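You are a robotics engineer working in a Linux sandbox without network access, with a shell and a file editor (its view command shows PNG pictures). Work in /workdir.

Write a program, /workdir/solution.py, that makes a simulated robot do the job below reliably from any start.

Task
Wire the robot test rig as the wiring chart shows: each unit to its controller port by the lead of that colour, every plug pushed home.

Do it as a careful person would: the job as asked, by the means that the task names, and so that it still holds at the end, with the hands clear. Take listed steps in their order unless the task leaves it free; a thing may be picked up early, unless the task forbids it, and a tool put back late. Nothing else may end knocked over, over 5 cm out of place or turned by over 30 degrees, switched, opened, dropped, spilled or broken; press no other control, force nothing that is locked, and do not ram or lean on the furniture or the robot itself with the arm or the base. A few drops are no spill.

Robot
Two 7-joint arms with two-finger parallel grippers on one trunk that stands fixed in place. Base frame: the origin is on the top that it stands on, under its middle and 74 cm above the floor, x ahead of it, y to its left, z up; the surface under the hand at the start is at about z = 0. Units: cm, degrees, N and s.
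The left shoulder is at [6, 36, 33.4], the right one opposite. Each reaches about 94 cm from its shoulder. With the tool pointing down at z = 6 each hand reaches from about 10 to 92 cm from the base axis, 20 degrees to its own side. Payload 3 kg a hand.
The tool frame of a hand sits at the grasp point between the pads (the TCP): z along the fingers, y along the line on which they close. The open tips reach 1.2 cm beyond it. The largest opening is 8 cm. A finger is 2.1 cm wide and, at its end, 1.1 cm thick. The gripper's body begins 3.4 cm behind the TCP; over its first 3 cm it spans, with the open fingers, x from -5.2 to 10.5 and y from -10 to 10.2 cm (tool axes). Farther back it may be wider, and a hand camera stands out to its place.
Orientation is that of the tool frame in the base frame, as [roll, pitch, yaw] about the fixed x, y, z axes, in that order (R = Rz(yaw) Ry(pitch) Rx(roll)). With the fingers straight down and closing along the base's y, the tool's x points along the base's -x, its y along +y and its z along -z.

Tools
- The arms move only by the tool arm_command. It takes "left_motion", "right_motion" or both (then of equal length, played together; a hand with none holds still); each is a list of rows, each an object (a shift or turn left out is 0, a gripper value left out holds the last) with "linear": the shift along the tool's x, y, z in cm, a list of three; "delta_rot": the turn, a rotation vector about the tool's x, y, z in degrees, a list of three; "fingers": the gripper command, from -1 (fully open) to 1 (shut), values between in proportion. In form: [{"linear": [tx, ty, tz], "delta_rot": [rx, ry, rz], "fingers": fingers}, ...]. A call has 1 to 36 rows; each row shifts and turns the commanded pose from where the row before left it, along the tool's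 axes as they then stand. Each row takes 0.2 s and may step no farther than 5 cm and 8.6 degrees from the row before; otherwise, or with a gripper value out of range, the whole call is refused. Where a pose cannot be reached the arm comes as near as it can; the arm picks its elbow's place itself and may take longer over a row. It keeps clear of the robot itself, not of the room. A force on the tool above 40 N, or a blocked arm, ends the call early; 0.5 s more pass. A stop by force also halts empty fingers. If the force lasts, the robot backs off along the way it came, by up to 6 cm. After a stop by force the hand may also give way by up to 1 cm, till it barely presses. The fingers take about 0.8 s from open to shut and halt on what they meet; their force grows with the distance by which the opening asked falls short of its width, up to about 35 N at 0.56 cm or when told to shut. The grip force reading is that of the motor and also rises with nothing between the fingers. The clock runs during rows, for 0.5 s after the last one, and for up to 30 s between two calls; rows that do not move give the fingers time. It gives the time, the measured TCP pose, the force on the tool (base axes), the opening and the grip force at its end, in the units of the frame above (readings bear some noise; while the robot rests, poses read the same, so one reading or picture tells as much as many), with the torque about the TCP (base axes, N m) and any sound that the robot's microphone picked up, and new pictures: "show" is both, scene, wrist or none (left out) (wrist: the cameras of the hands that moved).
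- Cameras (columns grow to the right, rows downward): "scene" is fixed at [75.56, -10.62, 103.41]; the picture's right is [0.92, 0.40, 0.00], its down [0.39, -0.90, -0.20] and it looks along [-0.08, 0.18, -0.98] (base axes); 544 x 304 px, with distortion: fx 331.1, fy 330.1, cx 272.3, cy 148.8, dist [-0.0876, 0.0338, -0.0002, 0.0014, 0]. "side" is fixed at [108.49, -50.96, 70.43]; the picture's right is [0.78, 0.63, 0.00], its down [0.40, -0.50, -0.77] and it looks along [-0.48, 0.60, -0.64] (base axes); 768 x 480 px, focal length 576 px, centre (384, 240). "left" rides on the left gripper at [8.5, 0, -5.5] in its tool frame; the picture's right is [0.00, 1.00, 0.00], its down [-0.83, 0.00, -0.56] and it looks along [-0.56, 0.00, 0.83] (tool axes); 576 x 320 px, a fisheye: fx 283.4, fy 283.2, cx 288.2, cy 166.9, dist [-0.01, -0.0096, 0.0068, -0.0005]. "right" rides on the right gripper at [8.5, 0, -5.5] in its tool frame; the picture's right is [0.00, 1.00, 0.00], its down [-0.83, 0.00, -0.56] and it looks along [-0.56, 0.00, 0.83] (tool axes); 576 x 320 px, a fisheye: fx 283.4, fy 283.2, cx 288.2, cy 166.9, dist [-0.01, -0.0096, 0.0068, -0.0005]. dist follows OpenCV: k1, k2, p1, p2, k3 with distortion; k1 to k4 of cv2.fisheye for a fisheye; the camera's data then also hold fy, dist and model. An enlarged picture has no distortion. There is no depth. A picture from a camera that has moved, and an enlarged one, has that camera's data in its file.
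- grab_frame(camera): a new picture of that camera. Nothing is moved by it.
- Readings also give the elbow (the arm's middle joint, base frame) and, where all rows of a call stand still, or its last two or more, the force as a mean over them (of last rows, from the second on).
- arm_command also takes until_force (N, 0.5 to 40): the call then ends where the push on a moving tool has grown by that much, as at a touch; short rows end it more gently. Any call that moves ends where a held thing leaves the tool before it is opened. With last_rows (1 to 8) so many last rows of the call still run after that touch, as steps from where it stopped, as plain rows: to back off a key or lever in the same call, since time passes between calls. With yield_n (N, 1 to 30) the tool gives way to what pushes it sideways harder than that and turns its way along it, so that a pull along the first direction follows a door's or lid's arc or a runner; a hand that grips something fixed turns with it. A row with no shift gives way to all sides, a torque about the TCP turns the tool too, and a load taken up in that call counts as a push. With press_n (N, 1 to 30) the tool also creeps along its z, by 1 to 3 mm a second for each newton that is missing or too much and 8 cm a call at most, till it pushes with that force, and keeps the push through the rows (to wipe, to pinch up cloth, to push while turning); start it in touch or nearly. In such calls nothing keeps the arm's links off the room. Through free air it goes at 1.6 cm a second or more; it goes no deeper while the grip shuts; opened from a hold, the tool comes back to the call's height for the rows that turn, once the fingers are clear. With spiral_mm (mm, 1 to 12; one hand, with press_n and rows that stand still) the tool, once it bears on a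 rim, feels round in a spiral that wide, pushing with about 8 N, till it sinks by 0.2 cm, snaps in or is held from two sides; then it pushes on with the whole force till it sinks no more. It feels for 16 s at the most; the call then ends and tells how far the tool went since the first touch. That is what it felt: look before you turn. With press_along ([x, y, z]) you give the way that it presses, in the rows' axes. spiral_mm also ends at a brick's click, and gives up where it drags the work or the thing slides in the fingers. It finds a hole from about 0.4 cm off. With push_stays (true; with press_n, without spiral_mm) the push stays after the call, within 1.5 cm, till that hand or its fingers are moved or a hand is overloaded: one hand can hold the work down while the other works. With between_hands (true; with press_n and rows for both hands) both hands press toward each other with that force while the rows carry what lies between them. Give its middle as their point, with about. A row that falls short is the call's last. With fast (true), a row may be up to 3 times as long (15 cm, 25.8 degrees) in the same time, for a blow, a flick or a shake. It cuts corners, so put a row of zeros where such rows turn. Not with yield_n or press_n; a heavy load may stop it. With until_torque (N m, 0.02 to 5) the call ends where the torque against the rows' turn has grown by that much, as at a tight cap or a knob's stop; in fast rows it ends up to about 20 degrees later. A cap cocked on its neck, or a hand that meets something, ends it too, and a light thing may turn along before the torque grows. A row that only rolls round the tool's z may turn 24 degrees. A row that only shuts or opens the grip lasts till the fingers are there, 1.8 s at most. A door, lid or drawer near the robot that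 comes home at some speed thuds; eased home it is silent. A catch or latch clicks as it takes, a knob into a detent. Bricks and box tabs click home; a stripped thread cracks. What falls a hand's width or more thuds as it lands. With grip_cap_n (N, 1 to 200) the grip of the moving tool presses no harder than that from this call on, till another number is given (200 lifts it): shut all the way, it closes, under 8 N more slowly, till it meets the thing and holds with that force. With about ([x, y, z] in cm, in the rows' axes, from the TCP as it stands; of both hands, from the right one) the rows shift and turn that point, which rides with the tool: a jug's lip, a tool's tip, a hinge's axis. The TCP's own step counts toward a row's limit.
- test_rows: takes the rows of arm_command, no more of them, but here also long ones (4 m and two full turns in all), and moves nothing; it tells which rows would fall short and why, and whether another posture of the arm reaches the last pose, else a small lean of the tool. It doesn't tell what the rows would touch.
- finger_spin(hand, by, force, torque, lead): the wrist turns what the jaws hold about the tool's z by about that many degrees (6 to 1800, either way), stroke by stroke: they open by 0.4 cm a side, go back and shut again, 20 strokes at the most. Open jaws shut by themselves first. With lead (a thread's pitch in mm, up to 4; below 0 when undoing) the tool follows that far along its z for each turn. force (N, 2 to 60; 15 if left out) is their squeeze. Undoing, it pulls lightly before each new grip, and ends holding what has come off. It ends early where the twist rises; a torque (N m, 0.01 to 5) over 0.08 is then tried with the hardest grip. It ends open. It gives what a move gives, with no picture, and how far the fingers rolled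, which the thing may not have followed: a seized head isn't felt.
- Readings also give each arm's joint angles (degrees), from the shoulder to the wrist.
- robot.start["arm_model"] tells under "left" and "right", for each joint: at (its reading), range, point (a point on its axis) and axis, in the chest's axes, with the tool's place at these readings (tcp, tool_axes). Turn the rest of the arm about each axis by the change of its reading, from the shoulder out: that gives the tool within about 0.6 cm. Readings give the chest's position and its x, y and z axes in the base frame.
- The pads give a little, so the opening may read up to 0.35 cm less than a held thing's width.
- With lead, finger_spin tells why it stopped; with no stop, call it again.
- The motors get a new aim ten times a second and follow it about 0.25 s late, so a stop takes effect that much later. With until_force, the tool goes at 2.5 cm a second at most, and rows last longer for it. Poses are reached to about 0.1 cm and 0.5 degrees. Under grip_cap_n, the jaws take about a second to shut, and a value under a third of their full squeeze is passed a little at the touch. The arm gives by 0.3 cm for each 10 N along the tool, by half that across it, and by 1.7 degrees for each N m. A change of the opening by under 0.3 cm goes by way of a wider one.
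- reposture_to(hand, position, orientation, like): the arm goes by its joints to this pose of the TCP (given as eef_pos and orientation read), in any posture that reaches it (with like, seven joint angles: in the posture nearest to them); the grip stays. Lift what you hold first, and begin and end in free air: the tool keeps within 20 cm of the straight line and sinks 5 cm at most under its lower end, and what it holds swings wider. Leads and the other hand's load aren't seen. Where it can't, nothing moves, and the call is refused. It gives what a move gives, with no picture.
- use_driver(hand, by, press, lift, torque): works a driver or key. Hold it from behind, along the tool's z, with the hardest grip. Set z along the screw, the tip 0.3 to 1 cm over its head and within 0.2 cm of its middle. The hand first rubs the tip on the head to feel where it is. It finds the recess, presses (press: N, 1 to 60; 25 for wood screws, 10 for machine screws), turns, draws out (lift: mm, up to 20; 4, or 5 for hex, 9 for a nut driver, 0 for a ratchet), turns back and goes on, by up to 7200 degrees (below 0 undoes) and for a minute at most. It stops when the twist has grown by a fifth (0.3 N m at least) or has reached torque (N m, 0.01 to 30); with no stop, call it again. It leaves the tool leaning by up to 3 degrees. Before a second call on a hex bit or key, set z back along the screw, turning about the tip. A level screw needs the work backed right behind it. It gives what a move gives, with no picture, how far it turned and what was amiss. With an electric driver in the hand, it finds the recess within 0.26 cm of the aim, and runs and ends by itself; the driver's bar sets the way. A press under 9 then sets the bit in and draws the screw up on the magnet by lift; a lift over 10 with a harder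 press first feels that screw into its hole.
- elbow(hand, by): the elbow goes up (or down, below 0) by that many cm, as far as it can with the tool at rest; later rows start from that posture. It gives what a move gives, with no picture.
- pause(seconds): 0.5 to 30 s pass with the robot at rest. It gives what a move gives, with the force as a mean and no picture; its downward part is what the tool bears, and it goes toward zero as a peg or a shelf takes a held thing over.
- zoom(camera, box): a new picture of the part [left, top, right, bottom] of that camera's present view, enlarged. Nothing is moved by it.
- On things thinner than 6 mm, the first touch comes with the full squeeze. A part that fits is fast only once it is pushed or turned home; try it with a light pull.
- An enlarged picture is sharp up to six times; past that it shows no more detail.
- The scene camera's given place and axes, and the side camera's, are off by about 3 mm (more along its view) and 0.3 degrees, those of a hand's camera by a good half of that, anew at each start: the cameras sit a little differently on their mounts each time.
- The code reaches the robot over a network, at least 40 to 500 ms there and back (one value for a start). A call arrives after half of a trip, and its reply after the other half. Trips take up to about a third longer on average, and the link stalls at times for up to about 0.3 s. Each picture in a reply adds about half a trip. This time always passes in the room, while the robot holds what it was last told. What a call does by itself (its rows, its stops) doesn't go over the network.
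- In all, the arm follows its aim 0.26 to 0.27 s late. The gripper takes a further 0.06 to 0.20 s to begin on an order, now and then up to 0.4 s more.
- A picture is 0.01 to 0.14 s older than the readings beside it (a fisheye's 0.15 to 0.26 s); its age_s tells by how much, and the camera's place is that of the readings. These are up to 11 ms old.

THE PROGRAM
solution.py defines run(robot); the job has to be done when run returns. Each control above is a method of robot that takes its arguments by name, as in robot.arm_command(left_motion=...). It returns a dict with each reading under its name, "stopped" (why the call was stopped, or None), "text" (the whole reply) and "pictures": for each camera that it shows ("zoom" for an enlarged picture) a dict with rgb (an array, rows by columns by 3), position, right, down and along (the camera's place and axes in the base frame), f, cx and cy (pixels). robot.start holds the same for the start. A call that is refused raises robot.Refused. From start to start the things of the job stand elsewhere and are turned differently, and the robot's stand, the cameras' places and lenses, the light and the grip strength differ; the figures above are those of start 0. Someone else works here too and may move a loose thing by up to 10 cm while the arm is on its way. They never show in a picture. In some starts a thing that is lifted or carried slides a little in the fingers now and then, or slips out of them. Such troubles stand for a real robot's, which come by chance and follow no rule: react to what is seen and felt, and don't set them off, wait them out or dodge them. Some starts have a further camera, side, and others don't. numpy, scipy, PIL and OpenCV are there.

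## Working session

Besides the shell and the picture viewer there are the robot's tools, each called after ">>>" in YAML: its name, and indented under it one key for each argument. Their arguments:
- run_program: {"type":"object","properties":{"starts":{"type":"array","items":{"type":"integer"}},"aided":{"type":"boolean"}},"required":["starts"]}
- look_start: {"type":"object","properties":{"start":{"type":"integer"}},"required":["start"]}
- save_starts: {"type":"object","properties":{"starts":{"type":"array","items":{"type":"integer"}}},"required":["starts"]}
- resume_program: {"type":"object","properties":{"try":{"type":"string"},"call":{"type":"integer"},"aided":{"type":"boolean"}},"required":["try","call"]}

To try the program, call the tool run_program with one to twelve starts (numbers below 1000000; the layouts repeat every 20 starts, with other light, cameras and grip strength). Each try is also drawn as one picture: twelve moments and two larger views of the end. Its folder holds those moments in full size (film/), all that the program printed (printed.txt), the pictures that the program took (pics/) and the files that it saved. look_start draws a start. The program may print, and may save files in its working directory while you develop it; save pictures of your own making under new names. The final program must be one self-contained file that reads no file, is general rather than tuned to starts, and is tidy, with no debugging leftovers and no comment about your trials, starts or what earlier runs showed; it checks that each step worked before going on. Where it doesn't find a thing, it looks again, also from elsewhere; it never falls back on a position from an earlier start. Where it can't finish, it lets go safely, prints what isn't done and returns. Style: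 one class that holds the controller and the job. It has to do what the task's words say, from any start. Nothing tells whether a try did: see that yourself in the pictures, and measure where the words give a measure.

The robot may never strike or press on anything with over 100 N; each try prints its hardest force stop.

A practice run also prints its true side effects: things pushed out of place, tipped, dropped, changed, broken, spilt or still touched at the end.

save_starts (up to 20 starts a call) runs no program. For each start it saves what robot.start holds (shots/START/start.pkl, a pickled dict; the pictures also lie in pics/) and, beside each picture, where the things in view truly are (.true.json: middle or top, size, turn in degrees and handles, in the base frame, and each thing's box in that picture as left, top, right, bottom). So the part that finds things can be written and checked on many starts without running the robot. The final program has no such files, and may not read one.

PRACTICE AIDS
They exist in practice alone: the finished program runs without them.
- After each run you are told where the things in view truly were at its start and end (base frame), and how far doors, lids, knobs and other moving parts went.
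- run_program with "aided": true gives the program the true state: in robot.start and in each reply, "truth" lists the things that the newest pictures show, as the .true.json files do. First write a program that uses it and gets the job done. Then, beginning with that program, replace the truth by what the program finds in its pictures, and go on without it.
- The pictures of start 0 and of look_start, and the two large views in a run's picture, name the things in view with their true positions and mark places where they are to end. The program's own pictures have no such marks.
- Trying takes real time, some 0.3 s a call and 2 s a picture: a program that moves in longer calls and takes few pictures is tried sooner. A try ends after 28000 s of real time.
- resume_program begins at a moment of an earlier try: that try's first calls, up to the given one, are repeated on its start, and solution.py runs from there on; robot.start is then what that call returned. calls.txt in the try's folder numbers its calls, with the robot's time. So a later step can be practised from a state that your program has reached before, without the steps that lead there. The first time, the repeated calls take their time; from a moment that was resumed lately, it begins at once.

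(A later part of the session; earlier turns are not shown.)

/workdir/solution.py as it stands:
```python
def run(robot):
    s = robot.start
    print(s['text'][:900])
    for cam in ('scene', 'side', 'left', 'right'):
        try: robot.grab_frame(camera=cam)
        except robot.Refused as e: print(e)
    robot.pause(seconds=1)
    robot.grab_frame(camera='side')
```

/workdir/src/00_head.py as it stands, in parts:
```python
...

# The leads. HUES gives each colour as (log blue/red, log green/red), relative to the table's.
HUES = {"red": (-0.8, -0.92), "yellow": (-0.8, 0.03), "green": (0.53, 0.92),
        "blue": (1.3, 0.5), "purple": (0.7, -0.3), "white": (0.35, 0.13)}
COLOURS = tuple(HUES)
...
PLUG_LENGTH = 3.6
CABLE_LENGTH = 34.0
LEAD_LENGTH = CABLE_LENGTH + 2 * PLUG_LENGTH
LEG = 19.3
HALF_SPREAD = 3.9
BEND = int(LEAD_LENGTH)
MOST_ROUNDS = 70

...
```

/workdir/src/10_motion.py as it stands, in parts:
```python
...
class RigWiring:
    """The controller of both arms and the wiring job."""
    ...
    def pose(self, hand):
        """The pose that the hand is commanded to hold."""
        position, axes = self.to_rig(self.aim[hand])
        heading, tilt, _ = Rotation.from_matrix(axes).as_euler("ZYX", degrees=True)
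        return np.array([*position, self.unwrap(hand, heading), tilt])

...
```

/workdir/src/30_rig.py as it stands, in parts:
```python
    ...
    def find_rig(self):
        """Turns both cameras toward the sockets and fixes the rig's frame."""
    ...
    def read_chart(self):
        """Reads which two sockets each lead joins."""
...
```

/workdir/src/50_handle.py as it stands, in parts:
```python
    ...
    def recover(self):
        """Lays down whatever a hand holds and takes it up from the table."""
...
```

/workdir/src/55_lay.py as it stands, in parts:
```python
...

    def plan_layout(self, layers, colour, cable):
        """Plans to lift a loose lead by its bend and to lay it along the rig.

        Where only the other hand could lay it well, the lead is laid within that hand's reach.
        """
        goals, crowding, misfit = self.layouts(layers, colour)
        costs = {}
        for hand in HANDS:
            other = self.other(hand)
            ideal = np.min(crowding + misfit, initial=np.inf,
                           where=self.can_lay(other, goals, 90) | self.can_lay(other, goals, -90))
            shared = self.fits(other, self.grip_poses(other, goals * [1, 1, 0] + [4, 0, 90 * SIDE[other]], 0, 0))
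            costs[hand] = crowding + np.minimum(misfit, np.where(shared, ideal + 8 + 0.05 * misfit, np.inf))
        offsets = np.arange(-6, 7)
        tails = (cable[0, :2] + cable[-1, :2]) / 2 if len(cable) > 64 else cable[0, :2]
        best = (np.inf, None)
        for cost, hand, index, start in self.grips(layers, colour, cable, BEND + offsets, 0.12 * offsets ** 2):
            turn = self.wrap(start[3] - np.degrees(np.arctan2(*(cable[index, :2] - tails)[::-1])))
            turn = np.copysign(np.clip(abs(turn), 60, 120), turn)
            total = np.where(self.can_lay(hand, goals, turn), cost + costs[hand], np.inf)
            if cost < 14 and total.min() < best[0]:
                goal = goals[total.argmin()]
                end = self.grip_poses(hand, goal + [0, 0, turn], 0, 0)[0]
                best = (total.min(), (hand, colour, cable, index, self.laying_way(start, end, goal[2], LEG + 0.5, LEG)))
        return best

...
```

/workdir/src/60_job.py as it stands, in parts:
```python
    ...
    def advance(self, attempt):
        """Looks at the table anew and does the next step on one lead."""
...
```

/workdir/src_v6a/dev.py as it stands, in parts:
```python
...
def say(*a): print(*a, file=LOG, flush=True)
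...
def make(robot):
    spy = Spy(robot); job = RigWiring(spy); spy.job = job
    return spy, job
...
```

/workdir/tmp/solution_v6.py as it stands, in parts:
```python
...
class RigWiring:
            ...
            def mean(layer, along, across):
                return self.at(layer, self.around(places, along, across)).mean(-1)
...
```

>>> resume_program:
  try: "020_start233"
  call: 351

```text
start 233: the program ran to its end; ended at 1080 s after 6 calls; force stops 0; side effects: none; picture: runs/022_start233/film.png
truly, at the start (base frame, cm): red lead middle [68.6, 7.7, 0.3]; red plug middle [57.5, 5.5, 0.7], turned 87.0 degrees; red plug middle [57.8, 11.3, 0.7], turned 86.0 degrees; yellow lead middle [63.9, -19.0, 0.3]; yellow plug middle [52.7, -20.6, 0.7], turned 83.0 degrees; yellow plug middle [53.4, -14.9, 0.7], turned 83.0 degrees; blue lead middle [58.9, 3.7, 0.3]; blue plug middle [48.2, 7.9, 0.7], turned 54.0 degrees; blue plug middle [51.6, 12.6, 0.7], turned 54.0 degrees; white lead middle [60.7, -5.6, 0.3]; white plug middle [49.2, -5.5, 0.7], turned 75.0 degrees; white plug middle [50.7, 0.1, 0.7], turned 75.0 degrees; green lead middle [64.6, 26.6, 0.3]; green plug middle [53.4, 25.2, 0.7], turned 82.0 degrees; green plug middle [54.2, 30.9, 0.7], turned 82.0 degrees; purple lead middle [63.3, -32.5, 0.3]
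truly, at the end (base frame, cm): red lead middle [69.0, 8.4, 0.3]; red plug middle [58.2, 6.9, 0.7], turned 81.0 degrees; red plug middle [58.1, 11.3, 0.7], turned 87.0 degrees; yellow lead middle [57.0, -10.3, 1.6]; yellow plug middle [47.3, -20.8, 2.8], turned 90.0 degrees; yellow plug middle [47.4, 0.3, 2.8], turned 90.0 degrees; blue lead middle [57.2, -3.1, 1.6]; blue plug middle [47.1, -13.0, 2.8], turned 90.0 degrees; blue plug middle [47.1, 7.1, 2.8], turned 89.0 degrees; white lead middle [61.1, -6.0, 0.3]; white plug middle [49.4, -5.6, 0.7], turned 76.0 degrees; white plug middle [51.4, -0.1, 0.7], turned 71.0 degrees; green lead middle [62.9, 9.4, 0.4]; green plug middle [53.0, 2.3, 0.7], turned 108.0 degrees; green plug middle [51.8, 15.5, 0.7], turned 71.0 degrees; purple lead middle [67.9, -10.5, 0.4]
time_s: 1076.8
left_eef_pos: [66.95, -5.06, 2.63]
left_orientation: [176.3, -4.0, -155.2]
left_force: [-0.6, -0.6, -0.1]
left_wrist_torque: [0.02, -0.01, -0.01]
left_width: 0.02
left_finger_force: 24.5
left_joint angles: [36.9, 60.7, -4.8, 68.4, 6.9, 56.5, 55.0]
left_elbow: [32.02, 17.67, 41.86]
right_eef_pos: [50.58, -58.33, 31.8]
right_orientation: [178.9, -9.9, 0.2]
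right_force: [-1.3, 0.8, 0.5]
right_wrist_torque: [0.0, -0.01, -0.03]
right_width: 8.01
right_finger_force: 0.0
right_joint angles: [-17.8, -11.9, -9.5, 136.7, 2.3, 45.8, -208.7]
right_elbow: [7.08, -37.78, 66.21]
left joints allow a turn about the tool's z of: [290.0, -70.0]
chest position: [0.02, 0.01, 33.4]
chest axes: [[1.0, 0.0, 0.0], [0.0, 1.0, 0.0], [0.0, 0.0, 1.0]]
stops so far: 1, the hardest at 40 N
```

```bash
cd /workdir; cp tmp/solution_v6.py solution.py; ls runs/016_start141 | head -8; cat > tmp/lo.py <<'E'
import re,glob,sys,numpy as np
def nums(s): return np.array([float(x) for x in re.findall(r'-?\d+\.?\d*(?:e-?\d+)?',s)])
wrap=lambda d:(d+180)%360-180
R=[]
for f in sorted(sum([glob.glob(f'runs/{r}_start*/log.txt') for r in sys.argv[1:]],[])):
    L=open(f).read().split('\n')
    eq=[i for i,l in enumerate(L) if l.startswith('==')]
    for a,b in zip(eq,eq[1:]):
        seg=L[a:b]
        notes=[l for l in seg if l.startswith('note SHIFT')]
        if len(notes)<2 or 'layout' not in notes[-2] or not re.search('left|right',notes[-1]): continue
        col=L[a].split()[1]
        pl=nums(L[a][L[a].find('['):] if '[' in L[a] else '').reshape(-1,3)
        n=nums(notes[-1]); idx,end=n[0],n[1:]
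        k=seg.index(notes[-1])
        hand=notes[-1].split()[2][0]
        mv=[l for l in seg[k:] if re.search(rf' {hand}\d+ \[',l) and ' w0.' in l]
        if not mv: continue
        g=nums(re.search(r'\[.*?\]',mv[0]).group(0))
        if not len(pl): continue
        ax=np.degrees(np.arctan2(*(g[:2]-pl[:,:2].mean(0))[::-1]))
        turn=wrap(g[3]-ax); tc=np.copysign(np.clip(abs(turn),60,120),turn)
        goal=wrap(end[2]-tc)
        tr=any(l.startswith('TROUBLE') for l in seg)
        if L[b].split()[1]!=col or '[' not in L[b]: R.append((abs(abs(turn)-90),f[5:17],col,'turn %.0f'%turn,'other',tr)); continue
        out=nums(L[b][L[b].find('['):]).reshape(-1,3)
        ax2=np.degrees(np.arctan2(*(end[:2]-out[:,:2].mean(0))[::-1]))
        px=end[0]-19.3*np.cos(np.radians(goal))
        R.append((abs(abs(turn)-90),f[5:17],col,'idx %.1f turn %4.0f goal %4.0f err %4.0f  natural err %4.0f | planned x %.1f got'%(idx,turn,goal,wrap(ax2-goal),tc-turn,px),np.round(out[:,0],1),'TR' if tr else ''))
for r in sorted(R,key=lambda r:r[0]): print(*r[1:])
print(len(R))
E
python3 tmp/lo.py 011 012 016 > tmp/lo.txt; tail -62 tmp/lo.txt; python3 - <<'E'
import re,numpy as np
E=[];X=[]
for l in open('/workdir/tmp/lo.txt'):
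    m=re.search(r'err +(-?\d+) +natural.*planned x (\S+) got \[(.*)\]',l)
    if m: E.append(int(m.group(1))); X.append((float(m.group(2)),max(map(float,m.group(3).split()))))
X=np.array(X);print(np.percentile(np.abs(E),[50,90,95,100]),np.sort(X[:,1])[-15:],np.sort(X[:,1]-X[:,0])[-10:])
E
```

```text
calls.txt
film
film.png
log.txt
map01.pkl
map01.png
map02.pkl
map02.png
012_start133 white idx 20.0 turn   53 goal   95 err    6  natural err    7 | planned x 21.8 got [26.7 20.6] 
016_start143 purple idx 20.0 turn -127 goal   95 err    3  natural err    7 | planned x 23.0 got [19.5 28.4] 
016_start143 green idx 20.0 turn  127 goal   95 err   -4  natural err   -7 | planned x 22.8 got [17.2 25.8] 
012_start128 purple idx 20.5 turn -127 goal   95 err    4  natural err    7 | planned x 22.0 got [20.3 26. ] 
012_start139 purple idx 20.5 turn   52 goal   80 err    6  natural err    8 | planned x 20.7 got [18.8 26.5] 
012_start136 purple idx 23.0 turn   52 goal   95 err    2  natural err    8 | planned x 21.0 got [17.5 25.4] 
016_start150 green idx 18.5 turn  -52 goal   80 err  -10  natural err   -8 | planned x 16.7 got [16.6 10.9] 
012_start133 blue idx 19.5 turn  -52 goal  -95 err   -5  natural err   -8 | planned x 21.9 got [19.2 27.6] 
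016_start153 blue idx 19.5 turn  -52 goal  -95 err   -4  natural err   -8 | planned x 23.0 got [19.8 28.6] 
012_start129 purple idx 20.0 turn -128 goal   95 err    8  natural err    8 | planned x 21.4 got [21.4 26.6] 
012_start137 white idx 20.5 turn   51 goal   80 err    5  natural err    9 | planned x 17.9 got [22.  17.6] 
016_start150 red idx 20.0 turn   50 goal  -95 err    7  natural err   10 | planned x 23.3 got [25.  16.5] TR
016_start155 yellow idx 20.0 turn  -50 goal   95 err   -2  natural err  -10 | planned x 22.7 got [25.3 18.7] 
012_start120 green idx 19.5 turn  131 goal   95 err   -4  natural err  -11 | planned x 18.1 got [13.  20.7] 
016_start143 purple idx 20.0 turn   49 goal   95 err    5  natural err   11 | planned x 23.3 got [20.6 29. ] 
012_start133 red idx 19.0 turn  132 goal  -95 err   -6  natural err  -12 | planned x 21.9 got [19.5 28. ] 
016_start155 green idx 19.5 turn  132 goal   95 err   -5  natural err  -12 | planned x 21.8 got [16.5 24. ] 
012_start136 purple idx 19.5 turn   48 goal   95 err    6  natural err   12 | planned x 22.1 got [20.1 28. ] 
012_start120 purple idx 20.0 turn -133 goal   80 err    7  natural err   13 | planned x 17.4 got [16.1 23.4] 
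016_start152 white idx 19.5 turn  -47 goal  -95 err   -9  natural err  -13 | planned x 22.8 got [29.2 22.3] 
012_start134 yellow idx 20.0 turn   47 goal  -95 err    4  natural err   13 | planned x 21.3 got [23.4 16.2] 
016_start158 white idx 20.5 turn   47 goal   95 err    5  natural err   13 | planned x 22.5 got [26.7 21.8] 
012_start123 green idx 20.0 turn  134 goal   95 err   -4  natural err  -14 | planned x 20.3 got [16.1 21.7] 
016_start146 yellow idx 19.0 turn  -46 goal  -95 err  -11  natural err  -14 | planned x 20.3 got [28.5 19. ] 
016_start153 green idx 19.5 turn  135 goal   95 err   -5  natural err  -15 | planned x 18.4 got [12.6 20.8] 
016_start150 purple idx 19.5 turn   45 goal   95 err    7  natural err   15 | planned x 21.2 got [19.6 26.9] 
012_start139 green idx 20.0 turn   45 goal   95 err    8  natural err   15 | planned x 18.8 got [18.8 24. ] 
012_start134 white idx 20.0 turn  -45 goal   95 err   -5  natural err  -15 | planned x 19.9 got [13.9 22.6] 
016_start153 red idx 19.0 turn  136 goal  -95 err   -7  natural err  -16 | planned x 22.8 got [20.4 29.4] 
012_start129 green idx 22.0 turn  -43 goal   95 err  -10  natural err  -17 | planned x 21.9 got [20.2 16.6] 
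016_start147 green idx 19.5 turn  -42 goal  -95 err   -7  natural err  -18 | planned x 21.2 got [27.1 19.4] 
012_start130 red idx 18.0 turn  -41 goal   95 err  -10  natural err  -19 | planned x 20.9 got [17.2 15.8] TR
012_start123 white idx 22.5 turn  -40 goal   80 err  -85  natural err  -20 | planned x 15.8 got [-0.1] TR
016_start151 white idx 17.5 turn   39 goal  -95 err    8  natural err   21 | planned x 22.6 got [23.9 15.8] 
016_start152 green idx 19.0 turn  -39 goal  -95 err   -8  natural err  -21 | planned x 21.1 got [19.6 27.5] 
012_start133 green idx 19.0 turn  141 goal   95 err   -6  natural err  -21 | planned x 18.4 got [12.3 20.4] 
012_start134 red idx 19.0 turn  -37 goal  -95 err   -6  natural err  -23 | planned x 21.7 got [27.9 19.4] 
016_start146 red idx 18.5 turn  -35 goal  -95 err   -6  natural err  -25 | planned x 21.1 got [26.9 19.3] 
016_start141 white idx 21.0 turn   35 goal   95 err    6  natural err   25 | planned x 22.9 got [27.3 21.8] 
016_start147 red idx 19.5 turn  -34 goal  -95 err   -7  natural err  -26 | planned x 22.8 got [20.8 29.3] 
016_start143 red idx 19.0 turn  -33 goal  -95 err  -10  natural err  -27 | planned x 18.8 got [25.3 18.6] 
016_start144 green idx 18.5 turn  -31 goal   95 err  -10  natural err  -29 | planned x 19.9 got [13.8 19.6] 
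012_start130 purple idx 18.5 turn  -31 goal   95 err   -7  natural err  -29 | planned x 22.2 got [15.6 24.2] 
016_start144 red idx 19.0 turn   31 goal  -95 err    7  natural err   29 | planned x 20.4 got [21.6 14.6] 
016_start149 red idx 19.0 turn  -29 goal   95 err   -9  natural err  -31 | planned x 22.8 got [16.7 22.8] 
012_start139 red idx 19.0 turn  -28 goal  -95 err   -9  natural err  -32 | planned x 21.3 got [27.7 20.4] TR
016_start141 red idx 19.0 turn  -28 goal  -95 err   -7  natural err  -32 | planned x 22.8 got [21.2 28.9] 
012_start129 red idx 19.5 turn  -26 goal   95 err   -8  natural err  -34 | planned x 21.5 got [21.6 16. ] 
012_start120 red idx 19.0 turn  -26 goal  -80 err  -11  natural err  -34 | planned x 22.3 got [29.  23.1] 
012_start125 yellow idx 18.5 turn   23 goal  -95 err    9  natural err   37 | planned x 19.1 got [19.6 12.8] 
012_start130 red idx 18.0 turn  -23 goal   80 err   -1  natural err  -37 | planned x 12.9 got [13.6] 
012_start133 red idx 19.0 turn  -22 goal  -95 err  -12  natural err  -38 | planned x 22.1 got [28.6 23. ] 
012_start123 yellow idx 17.5 turn  -13 goal  -95 err  -15  natural err  -47 | planned x 20.3 got [26.2 23.7] 
012_start136 red idx 17.5 turn   11 goal   95 err   15  natural err   49 | planned x 20.2 got [28.  21.7] 
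012_start122 purple idx 17.5 turn   10 goal   95 err   15  natural err   50 | planned x 21.7 got [27.8 24.7] 
016_start147 purple idx 17.5 turn    9 goal   95 err   10  natural err   51 | planned x 18.8 got [24.5 19.7] 
016_start146 red idx 17.5 turn   -7 goal  -95 err  -51  natural err  -53 | planned x 20.8 got [33.9 33. ] 
016_start143 yellow idx 17.5 turn   -7 goal  -95 err  -15  natural err  -53 | planned x 21.1 got [26.7 24.6] 
012_start123 white idx 19.0 turn   -5 goal   80 err  -42  natural err  -55 | planned x 16.3 got [18.1 -0.6] TR
016_start146 purple idx 19.5 turn   -4 goal   95 err  -14  natural err  -56 | planned x 23.1 got [17.6 19.5] 
012_start123 white idx 20.0 turn   -3 goal   80 err  -50  natural err  -57 | planned x 16.5 got [15.2 -0.6] TR
234
[ 4.   14.   29.75 85.  ] [28.2 28.4 28.4 28.5 28.6 28.6 28.6 28.6 28.9 29.  29.  29.2 29.3 29.4
 33.9] [ 7.7  7.7  7.8  8.2  9.2  9.3  9.9 12.  13.1 13.2]
```

```bash
cd /workdir; python3 - <<'E'
import re,numpy as np
D=[]
for l in open('/workdir/tmp/lo.txt'):
    m=re.search(r'idx (\S+) turn +(-?\d+) goal +(-?\d+) err +(-?\d+) +natural.*planned x (\S+) got \[(.*)\]',l)
    if m and 'TR' not in l and len(m.group(6).split())==2 and not l.startswith('011'): D.append([float(m.group(i)) for i in (1,2,3,4,5)]+sorted(map(float,m.group(6).split())))
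D=np.array(D)
for lo in range(0,150,10):
    k=(abs(D[:,1])>=lo)&(abs(D[:,1])<lo+10)
    if k.any():
        e=D[k,3]*np.sign(D[k,1]); print(lo,k.sum(),'err*sign',np.round(np.median(e),1),e.min(),e.max(),'spread',np.round(np.median(D[k,6]-D[k,5]),1), 'idx',np.round(D[k,0].mean(),1))
print(np.histogram(D[:,6],np.arange(14,36,2)))
E
grep -n "np.clip(abs(turn)" -r src_v1 src_v3 src_v5 | head
```

```text
0 4 err*sign 14.5 10.0 51.0 spread 2.0 idx 18.0
10 3 err*sign 15.0 15.0 15.0 spread 3.1 idx 17.5
20 6 err*sign 9.0 7.0 12.0 spread 6.0 idx 19.0
30 10 err*sign 7.0 6.0 10.0 spread 7.7 idx 19.0
40 11 err*sign 7.0 4.0 11.0 spread 7.3 idx 20.0
50 27 err*sign 5.0 2.0 10.0 spread 6.6 idx 20.2
60 34 err*sign 3.0 -4.0 8.0 spread 7.0 idx 20.8
70 28 err*sign 3.0 -1.0 13.0 spread 8.2 idx 20.9
80 19 err*sign 1.0 -11.0 8.0 spread 8.6 idx 21.4
90 14 err*sign -2.0 -18.0 6.0 spread 8.7 idx 21.1
100 12 err*sign -2.0 -7.0 1.0 spread 8.8 idx 21.0
110 16 err*sign -1.5 -4.0 4.0 spread 8.0 idx 20.7
120 10 err*sign -4.5 -8.0 -3.0 spread 7.3 idx 20.1
130 7 err*sign -5.0 -7.0 -4.0 spread 7.7 idx 19.5
140 1 err*sign -6.0 -6.0 -6.0 spread 8.1 idx 19.0
(array([ 1,  1,  5, 19, 34, 64, 60, 17,  0,  1]), array([14, 16, 18, 20, 22, 24, 26, 28, 30, 32, 34]))
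src_v3/55_lay.py:113:            turn = np.copysign(np.clip(abs(turn), 60, 120), turn)
src_v5/55_lay.py:113:            turn = np.copysign(np.clip(abs(turn), 60, 120), turn)
```

```bash
cd /workdir; python3 - <<'E'
def rep(p,*pairs):
    s=open('src/'+p).read()
    for a,b in pairs:
        assert s.count(a)==1,(p,a,s.count(a))
        s=s.replace(a,b)
    open('src/'+p,'w').write(s)
rep('00_head.py',('LEAD_LENGTH = CABLE_LENGTH + 2 * PLUG_LENGTH\n',''),('BEND = int(LEAD_LENGTH)\n','BEND = 42\n'),
 ("# The leads. HUES gives each colour as (log blue/red, log green/red), relative to the table's.\n",
  "# The leads. HUES gives each colour as (log blue/red, log green/red), relative to the table's.\n# A loose lead lies as a U; BEND counts the half centimetres from a plug's front to its apex.\n"))
rep('55_lay.py',('offsets = np.arange(-6, 7)','offsets = np.arange(-7, 8)'),
('''            turn = np.copysign(np.clip(abs(turn), 60, 120), turn)
''','''            # Held beside its apex, a lead leans along the fingers; that lean has to point along its lane.
            slant = self.slant(index)
            turn = np.copysign(np.clip(abs(turn), 90 - slant, 90 + slant), turn)
'''),
('''    def plan_layout(''','''    def slant(self, index):
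        return 30 + 12 * abs(index - BEND)

    def plan_layout('''))
E
grep -n LEAD_LENGTH src/*.py
cat > src/x8.py <<'E'

# stress: grips beside the apex
EXP = dict(n=0)
_grips = RigWiring.grips
def grips(self, layers, colour, cable, indices, costs):
    if sys._getframe(1).f_code.co_name == 'plan_layout' and self.rounds[colour] <= 1:
        costs = 1.0 * (7 - abs(indices - BEND))
    yield from _grips(self, layers, colour, cable, indices, costs)
def grips2(self, layers, colour, cable, indices, costs):
    if sys._getframe(1).f_code.co_name == 'plan_layout' and self.rounds[colour] <= 1:
        costs = 1.0 * (7 - abs(indices - BEND))
    return _grips(self, layers, colour, cable, indices, costs)
RigWiring.grips = grips2
_slant = RigWiring.slant
RigWiring.slant = lambda self, i: 30 if EXP['n'] % 4 == 1 else _slant(self, i)
_carry = RigWiring.carry
def carry(self, hand, way):
    if len(way) == 6 and way[2][2] > 20:
        mode = 'old' if EXP['n'] % 4 == 1 else 'new'
        EXP['n'] += 1
        for tag, part in (('hang', way[:3]), ('low', way[3:5]), ('end', way[5:])):
            _carry(self, hand, part)
            if self.lead == 'purple': continue
            tr = self.robot.grab_frame(camera='scene').get('truth') or []
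            say('exp', mode, tag, self.lead, self.pose(hand)[:4], 'T', [t for t in tr if self.lead + ' plug' in str(t.get('name', t))][:2], 'O', self.origin)
    else:
        _carry(self, hand, way)
RigWiring.carry = carry
def run(robot):
    spy, j = make(robot)
    try:
        j.find_rig(); j.read_chart()
        for _ in range(14):
            try: j.advance(0)
            except Trouble as t: say('TROUBLE', t); j.recover()
    except Exception:
        say(traceback.format_exc()); print(traceback.format_exc()[-300:])
E
python3 - <<'E'
import json,glob
f=sorted(glob.glob('/workdir/shots/0/**/*scene*.true.json',recursive=True))
print(f); print(open(f[0]).read()[:700])
E
grep -n "frames=" src/dev.py | cut -c1-80; ./build.sh dev.py x8.py
```

```text
['/workdir/shots/0/pics/000_scene.true.json']
{"time_s": 0.0, "things": [{"name": "red lead", "centre": [68.6, 10.0, 0.3], "corners": [[75.4, 12.7, 0.2], [59.2, 12.5, 0.7], [60.4, 6.8, 0.7], [75.6, 8.7, 0.2]], "top_z": 0.7, "box": [250, 129, 302, 162]}, {"name": "red plug", "centre": [58.3, 6.7, 0.7], "size": [1.3, 1.3, 4.6], "yaw": 94.0, "tilt": 90, "foot_top_z": [0.0, 1.3], "box": [237, 141, 250, 147]}, {"name": "red plug", "centre": [57.1, 12.6, 0.7], "size": [1.3, 1.3, 4.6], "yaw": 87.0, "tilt": 90, "foot_top_z": [0.0, 1.3], "box": [241, 123, 253, 130]}, {"name": "yellow lead", "centre": [64.8, -23.8, 0.3], "corners": [[59.4, -16.4, 0.7], [56.0, -20.6, 0.7], [69.2, -29.6, 0.2], [71.6, -25.8, 0.2]], "top_z": 0.7, "box": [199, 213, 24
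20:                s.views[s.n] = dict(hand=k['camera'], truth=out.get('truth'),
1354 solution.py
```

>>> run_program:
  starts: [233,146,143,123,136,122,147,133]
  aided: true

```text
start 233: the program ran to its end; ended at 751 s after 280 calls; force stops 0; side effects: none; picture: runs/023_start233/film.png
truly, at the start (base frame, cm): red lead middle [68.6, 7.7, 0.3]; red plug middle [57.5, 5.5, 0.7], turned 87.0 degrees; red plug middle [57.8, 11.3, 0.7], turned 86.0 degrees; yellow lead middle [63.9, -19.0, 0.3]; yellow plug middle [52.7, -20.6, 0.7], turned 83.0 degrees; yellow plug middle [53.4, -14.9, 0.7], turned 83.0 degrees; blue lead middle [58.9, 3.7, 0.3]; blue plug middle [48.2, 7.9, 0.7], turned 54.0 degrees; blue plug middle [51.6, 12.6, 0.7], turned 54.0 degrees; white lead middle [60.7, -5.6, 0.3]; white plug middle [49.2, -5.5, 0.7], turned 75.0 degrees; white plug middle [50.7, 0.1, 0.7], turned 75.0 degrees; green lead middle [64.6, 26.6, 0.3]; green plug middle [53.4, 25.2, 0.7], turned 82.0 degrees; green plug middle [54.2, 30.9, 0.7], turned 82.0 degrees; purple lead middle [63.3, -32.5, 0.3]
truly, at the end (base frame, cm): red lead middle [68.6, 7.9, 0.3]; red plug middle [57.5, 5.6, 0.7], turned 87.0 degrees; red plug middle [57.9, 11.2, 0.7], turned 92.0 degrees; yellow lead middle [72.8, -18.1, 0.4]; yellow plug middle [72.8, -8.2, 0.7], turned 1.0 degrees; yellow plug middle [71.1, -6.3, 0.7], turned 15.0 degrees; blue lead middle [58.9, 3.7, 0.3]; blue plug middle [48.1, 7.9, 0.7], turned 54.0 degrees; blue plug middle [51.6, 12.6, 0.7], turned 54.0 degrees; white lead middle [60.6, 7.9, 1.2]; white plug middle [61.1, -9.6, 0.7], turned 175.0 degrees; white plug middle [47.1, 17.0, 2.8], turned 90.0 degrees; green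 lead middle [57.0, 14.6, 1.6]; green plug middle [47.3, 3.7, 2.8], turned 90.0 degrees; green plug middle [47.3, 24.8, 2.8], turned 90.0 degrees; purple lead middle [63.3, -32.5, 0.3]

start 146: the program ran to its end; ended at 726 s after 285 calls; force stops 1, the hardest at 40 N; side effects: none; picture: runs/023_start146/film.png
truly, at the start (base frame, cm): red lead middle [71.1, -0.1, 0.4]; red plug middle [60.8, -3.7, 0.7], turned 93.0 degrees; red plug middle [59.8, 1.8, 0.7], turned 95.0 degrees; yellow lead middle [65.5, -22.1, 0.4]; yellow plug middle [54.4, -24.8, 0.7], turned 88.0 degrees; yellow plug middle [54.8, -19.1, 0.7], turned 89.0 degrees; blue lead middle [61.5, 6.2, 0.3]; blue plug middle [51.3, 0.3, 0.7], turned 100.0 degrees; blue plug middle [50.4, 6.0, 0.7], turned 100.0 degrees; white lead middle [60.4, -4.0, 0.3]; white plug middle [50.6, -10.2, 0.7], turned 108.0 degrees; white plug middle [48.9, -4.6, 0.7], turned 107.0 degrees; green lead middle [65.4, 26.9, 0.3]; green plug middle [54.2, 25.9, 0.7], turned 80.0 degrees; green plug middle [55.2, 31.6, 0.7], turned 80.0 degrees; purple lead middle [67.2, -25.5, 0.4]
truly, at the end (base frame, cm): red lead middle [71.3, -0.1, 0.4]; red plug middle [60.7, -3.7, 0.7], turned 93.0 degrees; red plug middle [60.1, 1.2, 0.7], turned 99.0 degrees; yellow lead middle [57.0, -15.3, 1.5]; yellow plug middle [47.3, -25.8, 2.8], turned 90.0 degrees; yellow plug middle [47.3, -4.7, 2.8], turned 89.0 degrees; blue lead middle [57.1, -7.2, 1.7]; blue plug middle [47.1, -18.0, 2.8], turned 90.0 degrees; blue plug middle [47.1, 2.1, 2.8], turned 89.0 degrees; white lead middle [60.4, -4.0, 0.3]; white plug middle [50.6, -10.2, 0.7], turned 108.0 degrees; white plug middle [48.9, -4.6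, 0.7], turned 107.0 degrees; green lead middle [57.0, 9.5, 1.4]; green plug middle [47.3, -1.3, 2.8], turned 90.0 degrees; green plug middle [47.3, 19.8, 2.8], turned 90.0 degrees; purple lead middle [66.2, -14.9, 0.4]

start 143: the program ran to its end; ended at 855 s after 294 calls; force stops 0; side effects: none; picture: runs/023_start143/film.png
truly, at the start (base frame, cm): red lead middle [64.6, 12.2, 0.3]; red plug middle [53.3, 11.0, 0.7], turned 81.0 degrees; red plug middle [54.2, 16.8, 0.7], turned 81.0 degrees; yellow lead middle [71.0, -12.3, 0.3]; yellow plug middle [59.7, -12.4, 0.7], turned 76.0 degrees; yellow plug middle [61.1, -6.8, 0.7], turned 76.0 degrees; blue lead middle [70.5, 28.0, 0.4]; blue plug middle [59.7, 22.4, 0.7], turned 106.0 degrees; blue plug middle [60.1, 27.2, 0.7], turned 117.0 degrees; white lead middle [60.6, 0.3, 0.3]; white plug middle [52.5, -7.9, 0.7], turned 121.0 degrees; white plug middle [49.5, -2.9, 0.7], turned 121.0 degrees; green lead middle [64.4, 34.6, 0.4]; green plug middle [53.6, 34.0, 0.6], turned 76.0 degrees; green plug middle [54.0, 39.7, 0.7], turned 77.0 degrees; purple lead middle [68.0, -24.9, 0.3]
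truly, at the end (base frame, cm): red lead middle [63.5, -24.6, 1.1]; red plug middle [47.3, -23.6, 2.8], turned 90.0 degrees; red plug middle [72.0, -11.8, 0.7], turned -9.0 degrees; yellow lead middle [57.0, -5.1, 1.5]; yellow plug middle [47.3, -15.8, 2.9], turned 90.0 degrees; yellow plug middle [47.3, 5.3, 2.8], turned 89.0 degrees; blue lead middle [71.0, 29.2, 0.4]; blue plug middle [60.5, 26.6, 0.7], turned 91.0 degrees; blue plug middle [59.8, 28.0, 0.7], turned 110.0 degrees; white lead middle [57.1, 11.9, 1.3]; white plug middle [47.1, 1.9, 2.8], turned 90.0 degrees; white plug middle [47.1, 22.0, 2.8], turned 90.0 degrees; green lead middle [64.4, 34.6, 0.4]; green plug middle [53.6, 34.0, 0.6], turned 76.0 degrees; green plug middle [54.0, 39.7, 0.7], turned 77.0 degrees; purple lead middle [68.0, -24.9, 0.3]

start 123: the program ran to its end; ended at 830 s after 305 calls; force stops 0; side effects: none; picture: runs/023_start123/film.png
truly, at the start (base frame, cm): red lead middle [64.6, 12.2, 0.3]; red plug middle [53.3, 11.0, 0.7], turned 81.0 degrees; red plug middle [54.2, 16.8, 0.7], turned 81.0 degrees; yellow lead middle [71.0, -12.3, 0.3]; yellow plug middle [59.7, -12.4, 0.7], turned 76.0 degrees; yellow plug middle [61.1, -6.8, 0.7], turned 76.0 degrees; blue lead middle [70.5, 28.0, 0.4]; blue plug middle [59.7, 22.4, 0.7], turned 106.0 degrees; blue plug middle [60.1, 27.2, 0.7], turned 117.0 degrees; white lead middle [60.6, 0.3, 0.3]; white plug middle [52.5, -7.9, 0.7], turned 121.0 degrees; white plug middle [49.5, -2.9, 0.7], turned 121.0 degrees; green lead middle [64.4, 34.6, 0.4]; green plug middle [53.6, 34.0, 0.6], turned 76.0 degrees; green plug middle [54.0, 39.7, 0.7], turned 77.0 degrees; purple lead middle [68.0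, -24.9, 0.3]
truly, at the end (base frame, cm): red lead middle [56.8, -12.7, 1.6]; red plug middle [47.3, -23.6, 2.8], turned 90.0 degrees; red plug middle [47.3, -1.5, 2.8], turned 90.0 degrees; yellow lead middle [57.0, -5.2, 1.5]; yellow plug middle [47.3, -15.8, 2.8], turned 90.0 degrees; yellow plug middle [47.3, 5.3, 2.8], turned 89.0 degrees; blue lead middle [71.1, 29.7, 0.4]; blue plug middle [60.9, 25.9, 0.7], turned 98.0 degrees; blue plug middle [60.1, 27.3, 0.7], turned 116.0 degrees; white lead middle [57.1, 11.8, 1.4]; white plug middle [47.1, 1.9, 2.8], turned 90.0 degrees; white plug middle [47.1, 22.0, 2.8], turned 90.0 degrees; green lead middle [64.4, 34.7, 0.4]; green plug middle [53.6, 34.0, 0.7], turned 76.0 degrees; green plug middle [54.0, 39.7, 0.7], turned 77.0 degrees; purple lead middle [66.7, -6.3, 0.3]

start 136: the program ran to its end; ended at 774 s after 289 calls; force stops 0; side effects: none; picture: runs/023_start136/film.png
truly, at the start (base frame, cm): red lead middle [65.2, 15.2, 0.6]; red plug middle [56.9, 21.4, 0.8], turned -117.0 degrees; red plug middle [57.5, 23.1, 0.6], turned -144.0 degrees; yellow lead middle [61.2, -1.1, 0.3]; yellow plug middle [51.8, -7.4, 0.7], turned 109.0 degrees; yellow plug middle [49.9, -2.0, 0.7], turned 109.0 degrees; blue lead middle [63.6, 31.9, 0.3]; blue plug middle [53.4, 27.8, 0.7], turned 105.0 degrees; blue plug middle [51.9, 33.4, 0.7], turned 105.0 degrees; white lead middle [63.9, 9.2, 0.3]; white plug middle [54.1, 3.1, 0.7], turned 109.0 degrees; white plug middle [52.9, 7.5, 0.7], turned 115.0 degrees; green lead middle [75.3, 35.6, 0.2]; green plug middle [64.1, 37.5, 0.7], turned 66.0 degrees; green plug middle [66.5, 42.8, 0.7], turned 66.0 degrees; purple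 lead middle [70.9, -18.3, 0.3]
truly, at the end (base frame, cm): red lead middle [56.9, -7.7, 2.1]; red plug middle [47.3, 3.5, 2.8], turned -91.0 degrees; red plug middle [47.3, -18.6, 2.8], turned -90.0 degrees; yellow lead middle [57.0, -0.8, 1.4]; yellow plug middle [47.3, -10.8, 2.8], turned 90.0 degrees; yellow plug middle [47.3, 10.3, 2.8], turned 89.0 degrees; blue lead middle [62.9, 20.0, 1.0]; blue plug middle [73.1, 9.2, 0.7], turned -149.0 degrees; blue plug middle [47.1, 17.1, 2.8], turned 90.0 degrees; white lead middle [57.1, 16.9, 1.4]; white plug middle [47.1, 6.9, 2.8], turned 90.0 degrees; white plug middle [47.1, 27.0, 2.8], turned 90.0 degrees; green lead middle [75.4, 35.8, 0.2]; green plug middle [64.7, 38.2, 0.7], turned 63.0 degrees; green plug middle [66.5, 42.8, 0.7], turned 66.0 degrees; purple lead middle [70.8, -19.0, 0.3]

start 122: the program ran to its end; ended at 814 s after 295 calls; force stops 0; side effects: none; picture: runs/023_start122/film.png
truly, at the start (base frame, cm): red lead middle [67.1, 9.3, 0.4]; red plug middle [57.0, 4.6, 0.6], turned 101.0 degrees; red plug middle [55.7, 10.2, 0.6], turned 98.0 degrees; yellow lead middle [64.2, -21.1, 0.4]; yellow plug middle [53.4, -17.7, 0.7], turned 57.0 degrees; yellow plug middle [56.6, -12.8, 0.6], turned 57.0 degrees; blue lead middle [72.1, 13.5, 0.4]; blue plug middle [60.7, 15.4, 0.7], turned 69.0 degrees; blue plug middle [63.1, 20.7, 0.7], turned 65.0 degrees; white lead middle [67.9, -3.4, 0.3]; white plug middle [56.8, -6.5, 0.7], turned 91.0 degrees; white plug middle [56.7, -0.7, 0.7], turned 91.0 degrees; green lead middle [77.0, 28.5, 0.1]; green plug middle [66.0, 26.4, 0.7], turned 86.0 degrees; green plug middle [66.3, 32.1, 0.7], turned 86.0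 degrees; purple lead middle [72.7, -25.2, 0.3]
truly, at the end (base frame, cm): red lead middle [67.2, 6.8, 0.3]; red plug middle [56.6, 4.8, 0.7], turned 89.0 degrees; red plug middle [56.0, 10.0, 0.7], turned 82.0 degrees; yellow lead middle [57.0, -10.4, 1.5]; yellow plug middle [47.3, -20.8, 2.8], turned 90.0 degrees; yellow plug middle [47.4, 0.3, 2.9], turned 89.0 degrees; blue lead middle [57.2, -2.7, 1.8]; blue plug middle [47.1, -13.0, 2.8], turned 90.0 degrees; blue plug middle [47.1, 7.1, 2.8], turned 90.0 degrees; white lead middle [57.2, 6.7, 1.5]; white plug middle [47.1, -3.1, 2.8], turned 90.0 degrees; white plug middle [47.1, 17.0, 2.8], turned 89.0 degrees; green lead middle [57.0, 14.2, 1.7]; green plug middle [47.3, 3.7, 2.8], turned 91.0 degrees; green plug middle [47.3, 24.8, 2.8], turned 90.0 degrees; purple lead middle [72.7, -25.2, 0.3]

start 147: the program ran to its end; ended at 798 s after 294 calls; force stops 0; side effects: none; picture: runs/023_start147/film.png
truly, at the start (base frame, cm): red lead middle [51.3, 5.8, 0.3]; red plug middle [40.0, 6.2, 0.7], turned 73.0 degrees; red plug middle [41.7, 11.8, 0.7], turned 73.0 degrees; yellow lead middle [53.0, -13.0, 0.3]; yellow plug middle [43.5, -18.6, 0.7], turned 101.0 degrees; yellow plug middle [41.5, -13.0, 0.7], turned 106.0 degrees; blue lead middle [58.1, 15.8, 0.3]; blue plug middle [46.9, 18.0, 0.7], turned 64.0 degrees; blue plug middle [49.4, 23.2, 0.7], turned 64.0 degrees; white lead middle [56.9, -10.5, 0.4]; white plug middle [45.7, -7.3, 0.7], turned 63.0 degrees; white plug middle [49.0, -2.4, 0.7], turned 61.0 degrees; green lead middle [50.4, 30.6, 0.3]; green plug middle [40.2, 25.7, 0.7], turned 100.0 degrees; green plug middle [39.2, 31.4, 0.7],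 turned 100.0 degrees; purple lead middle [61.5, -27.1, 0.3]
truly, at the end (base frame, cm): red lead middle [51.4, 6.6, 0.3]; red plug middle [40.0, 6.2, 0.7], turned 73.0 degrees; red plug middle [41.6, 12.0, 0.7], turned 82.0 degrees; yellow lead middle [51.7, -3.5, 1.0]; yellow plug middle [51.6, -18.1, 0.7], turned 171.0 degrees; yellow plug middle [37.3, 0.3, 2.8], turned 91.0 degrees; blue lead middle [47.1, -2.5, 1.4]; blue plug middle [37.1, -13.0, 2.8], turned 91.0 degrees; blue plug middle [37.1, 7.1, 2.8], turned 90.0 degrees; white lead middle [47.1, 7.1, 1.4]; white plug middle [37.1, -3.1, 2.8], turned 91.0 degrees; white plug middle [37.1, 17.0, 2.8], turned 90.0 degrees; green lead middle [47.0, 14.6, 1.8]; green plug middle [37.3, 3.7, 2.8], turned 91.0 degrees; green plug middle [37.3, 24.8, 2.8], turned 90.0 degrees; purple lead middle [61.5, -27.1, 0.3]

start 133: the program ran to its end; ended at 883 s after 289 calls; force stops 0; side effects: none; picture: runs/023_start133/film.png
truly, at the start (base frame, cm): red lead middle [68.6, 7.7, 0.3]; red plug middle [57.5, 5.5, 0.7], turned 87.0 degrees; red plug middle [57.8, 11.3, 0.7], turned 86.0 degrees; yellow lead middle [63.9, -19.0, 0.3]; yellow plug middle [52.7, -20.6, 0.7], turned 83.0 degrees; yellow plug middle [53.4, -14.9, 0.7], turned 83.0 degrees; blue lead middle [58.9, 3.7, 0.3]; blue plug middle [48.2, 7.9, 0.7], turned 54.0 degrees; blue plug middle [51.6, 12.6, 0.7], turned 54.0 degrees; white lead middle [60.7, -5.6, 0.3]; white plug middle [49.2, -5.5, 0.7], turned 75.0 degrees; white plug middle [50.7, 0.1, 0.7], turned 75.0 degrees; green lead middle [64.6, 26.6, 0.3]; green plug middle [53.4, 25.2, 0.7], turned 82.0 degrees; green plug middle [54.2, 30.9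, 0.7], turned 82.0 degrees; purple lead middle [63.3, -32.5, 0.3]
truly, at the end (base frame, cm): red lead middle [68.5, 7.8, 0.3]; red plug middle [57.5, 5.6, 0.7], turned 89.0 degrees; red plug middle [57.7, 11.2, 0.7], turned 84.0 degrees; yellow lead middle [57.0, -10.6, 1.4]; yellow plug middle [47.3, -20.8, 2.8], turned 90.0 degrees; yellow plug middle [47.3, 0.3, 2.8], turned 90.0 degrees; blue lead middle [58.9, 3.7, 0.3]; blue plug middle [48.2, 7.9, 0.7], turned 54.0 degrees; blue plug middle [51.6, 12.6, 0.7], turned 54.0 degrees; white lead middle [57.2, 6.9, 1.8]; white plug middle [47.1, -3.1, 2.8], turned 90.0 degrees; white plug middle [47.1, 17.0, 2.8], turned 90.0 degrees; green lead middle [57.0, 14.6, 1.6]; green plug middle [47.3, 3.7, 2.8], turned 91.0 degrees; green plug middle [47.3, 24.8, 2.8], turned 90.0 degrees; purple lead middle [63.6, 33.6, 0.8]
```

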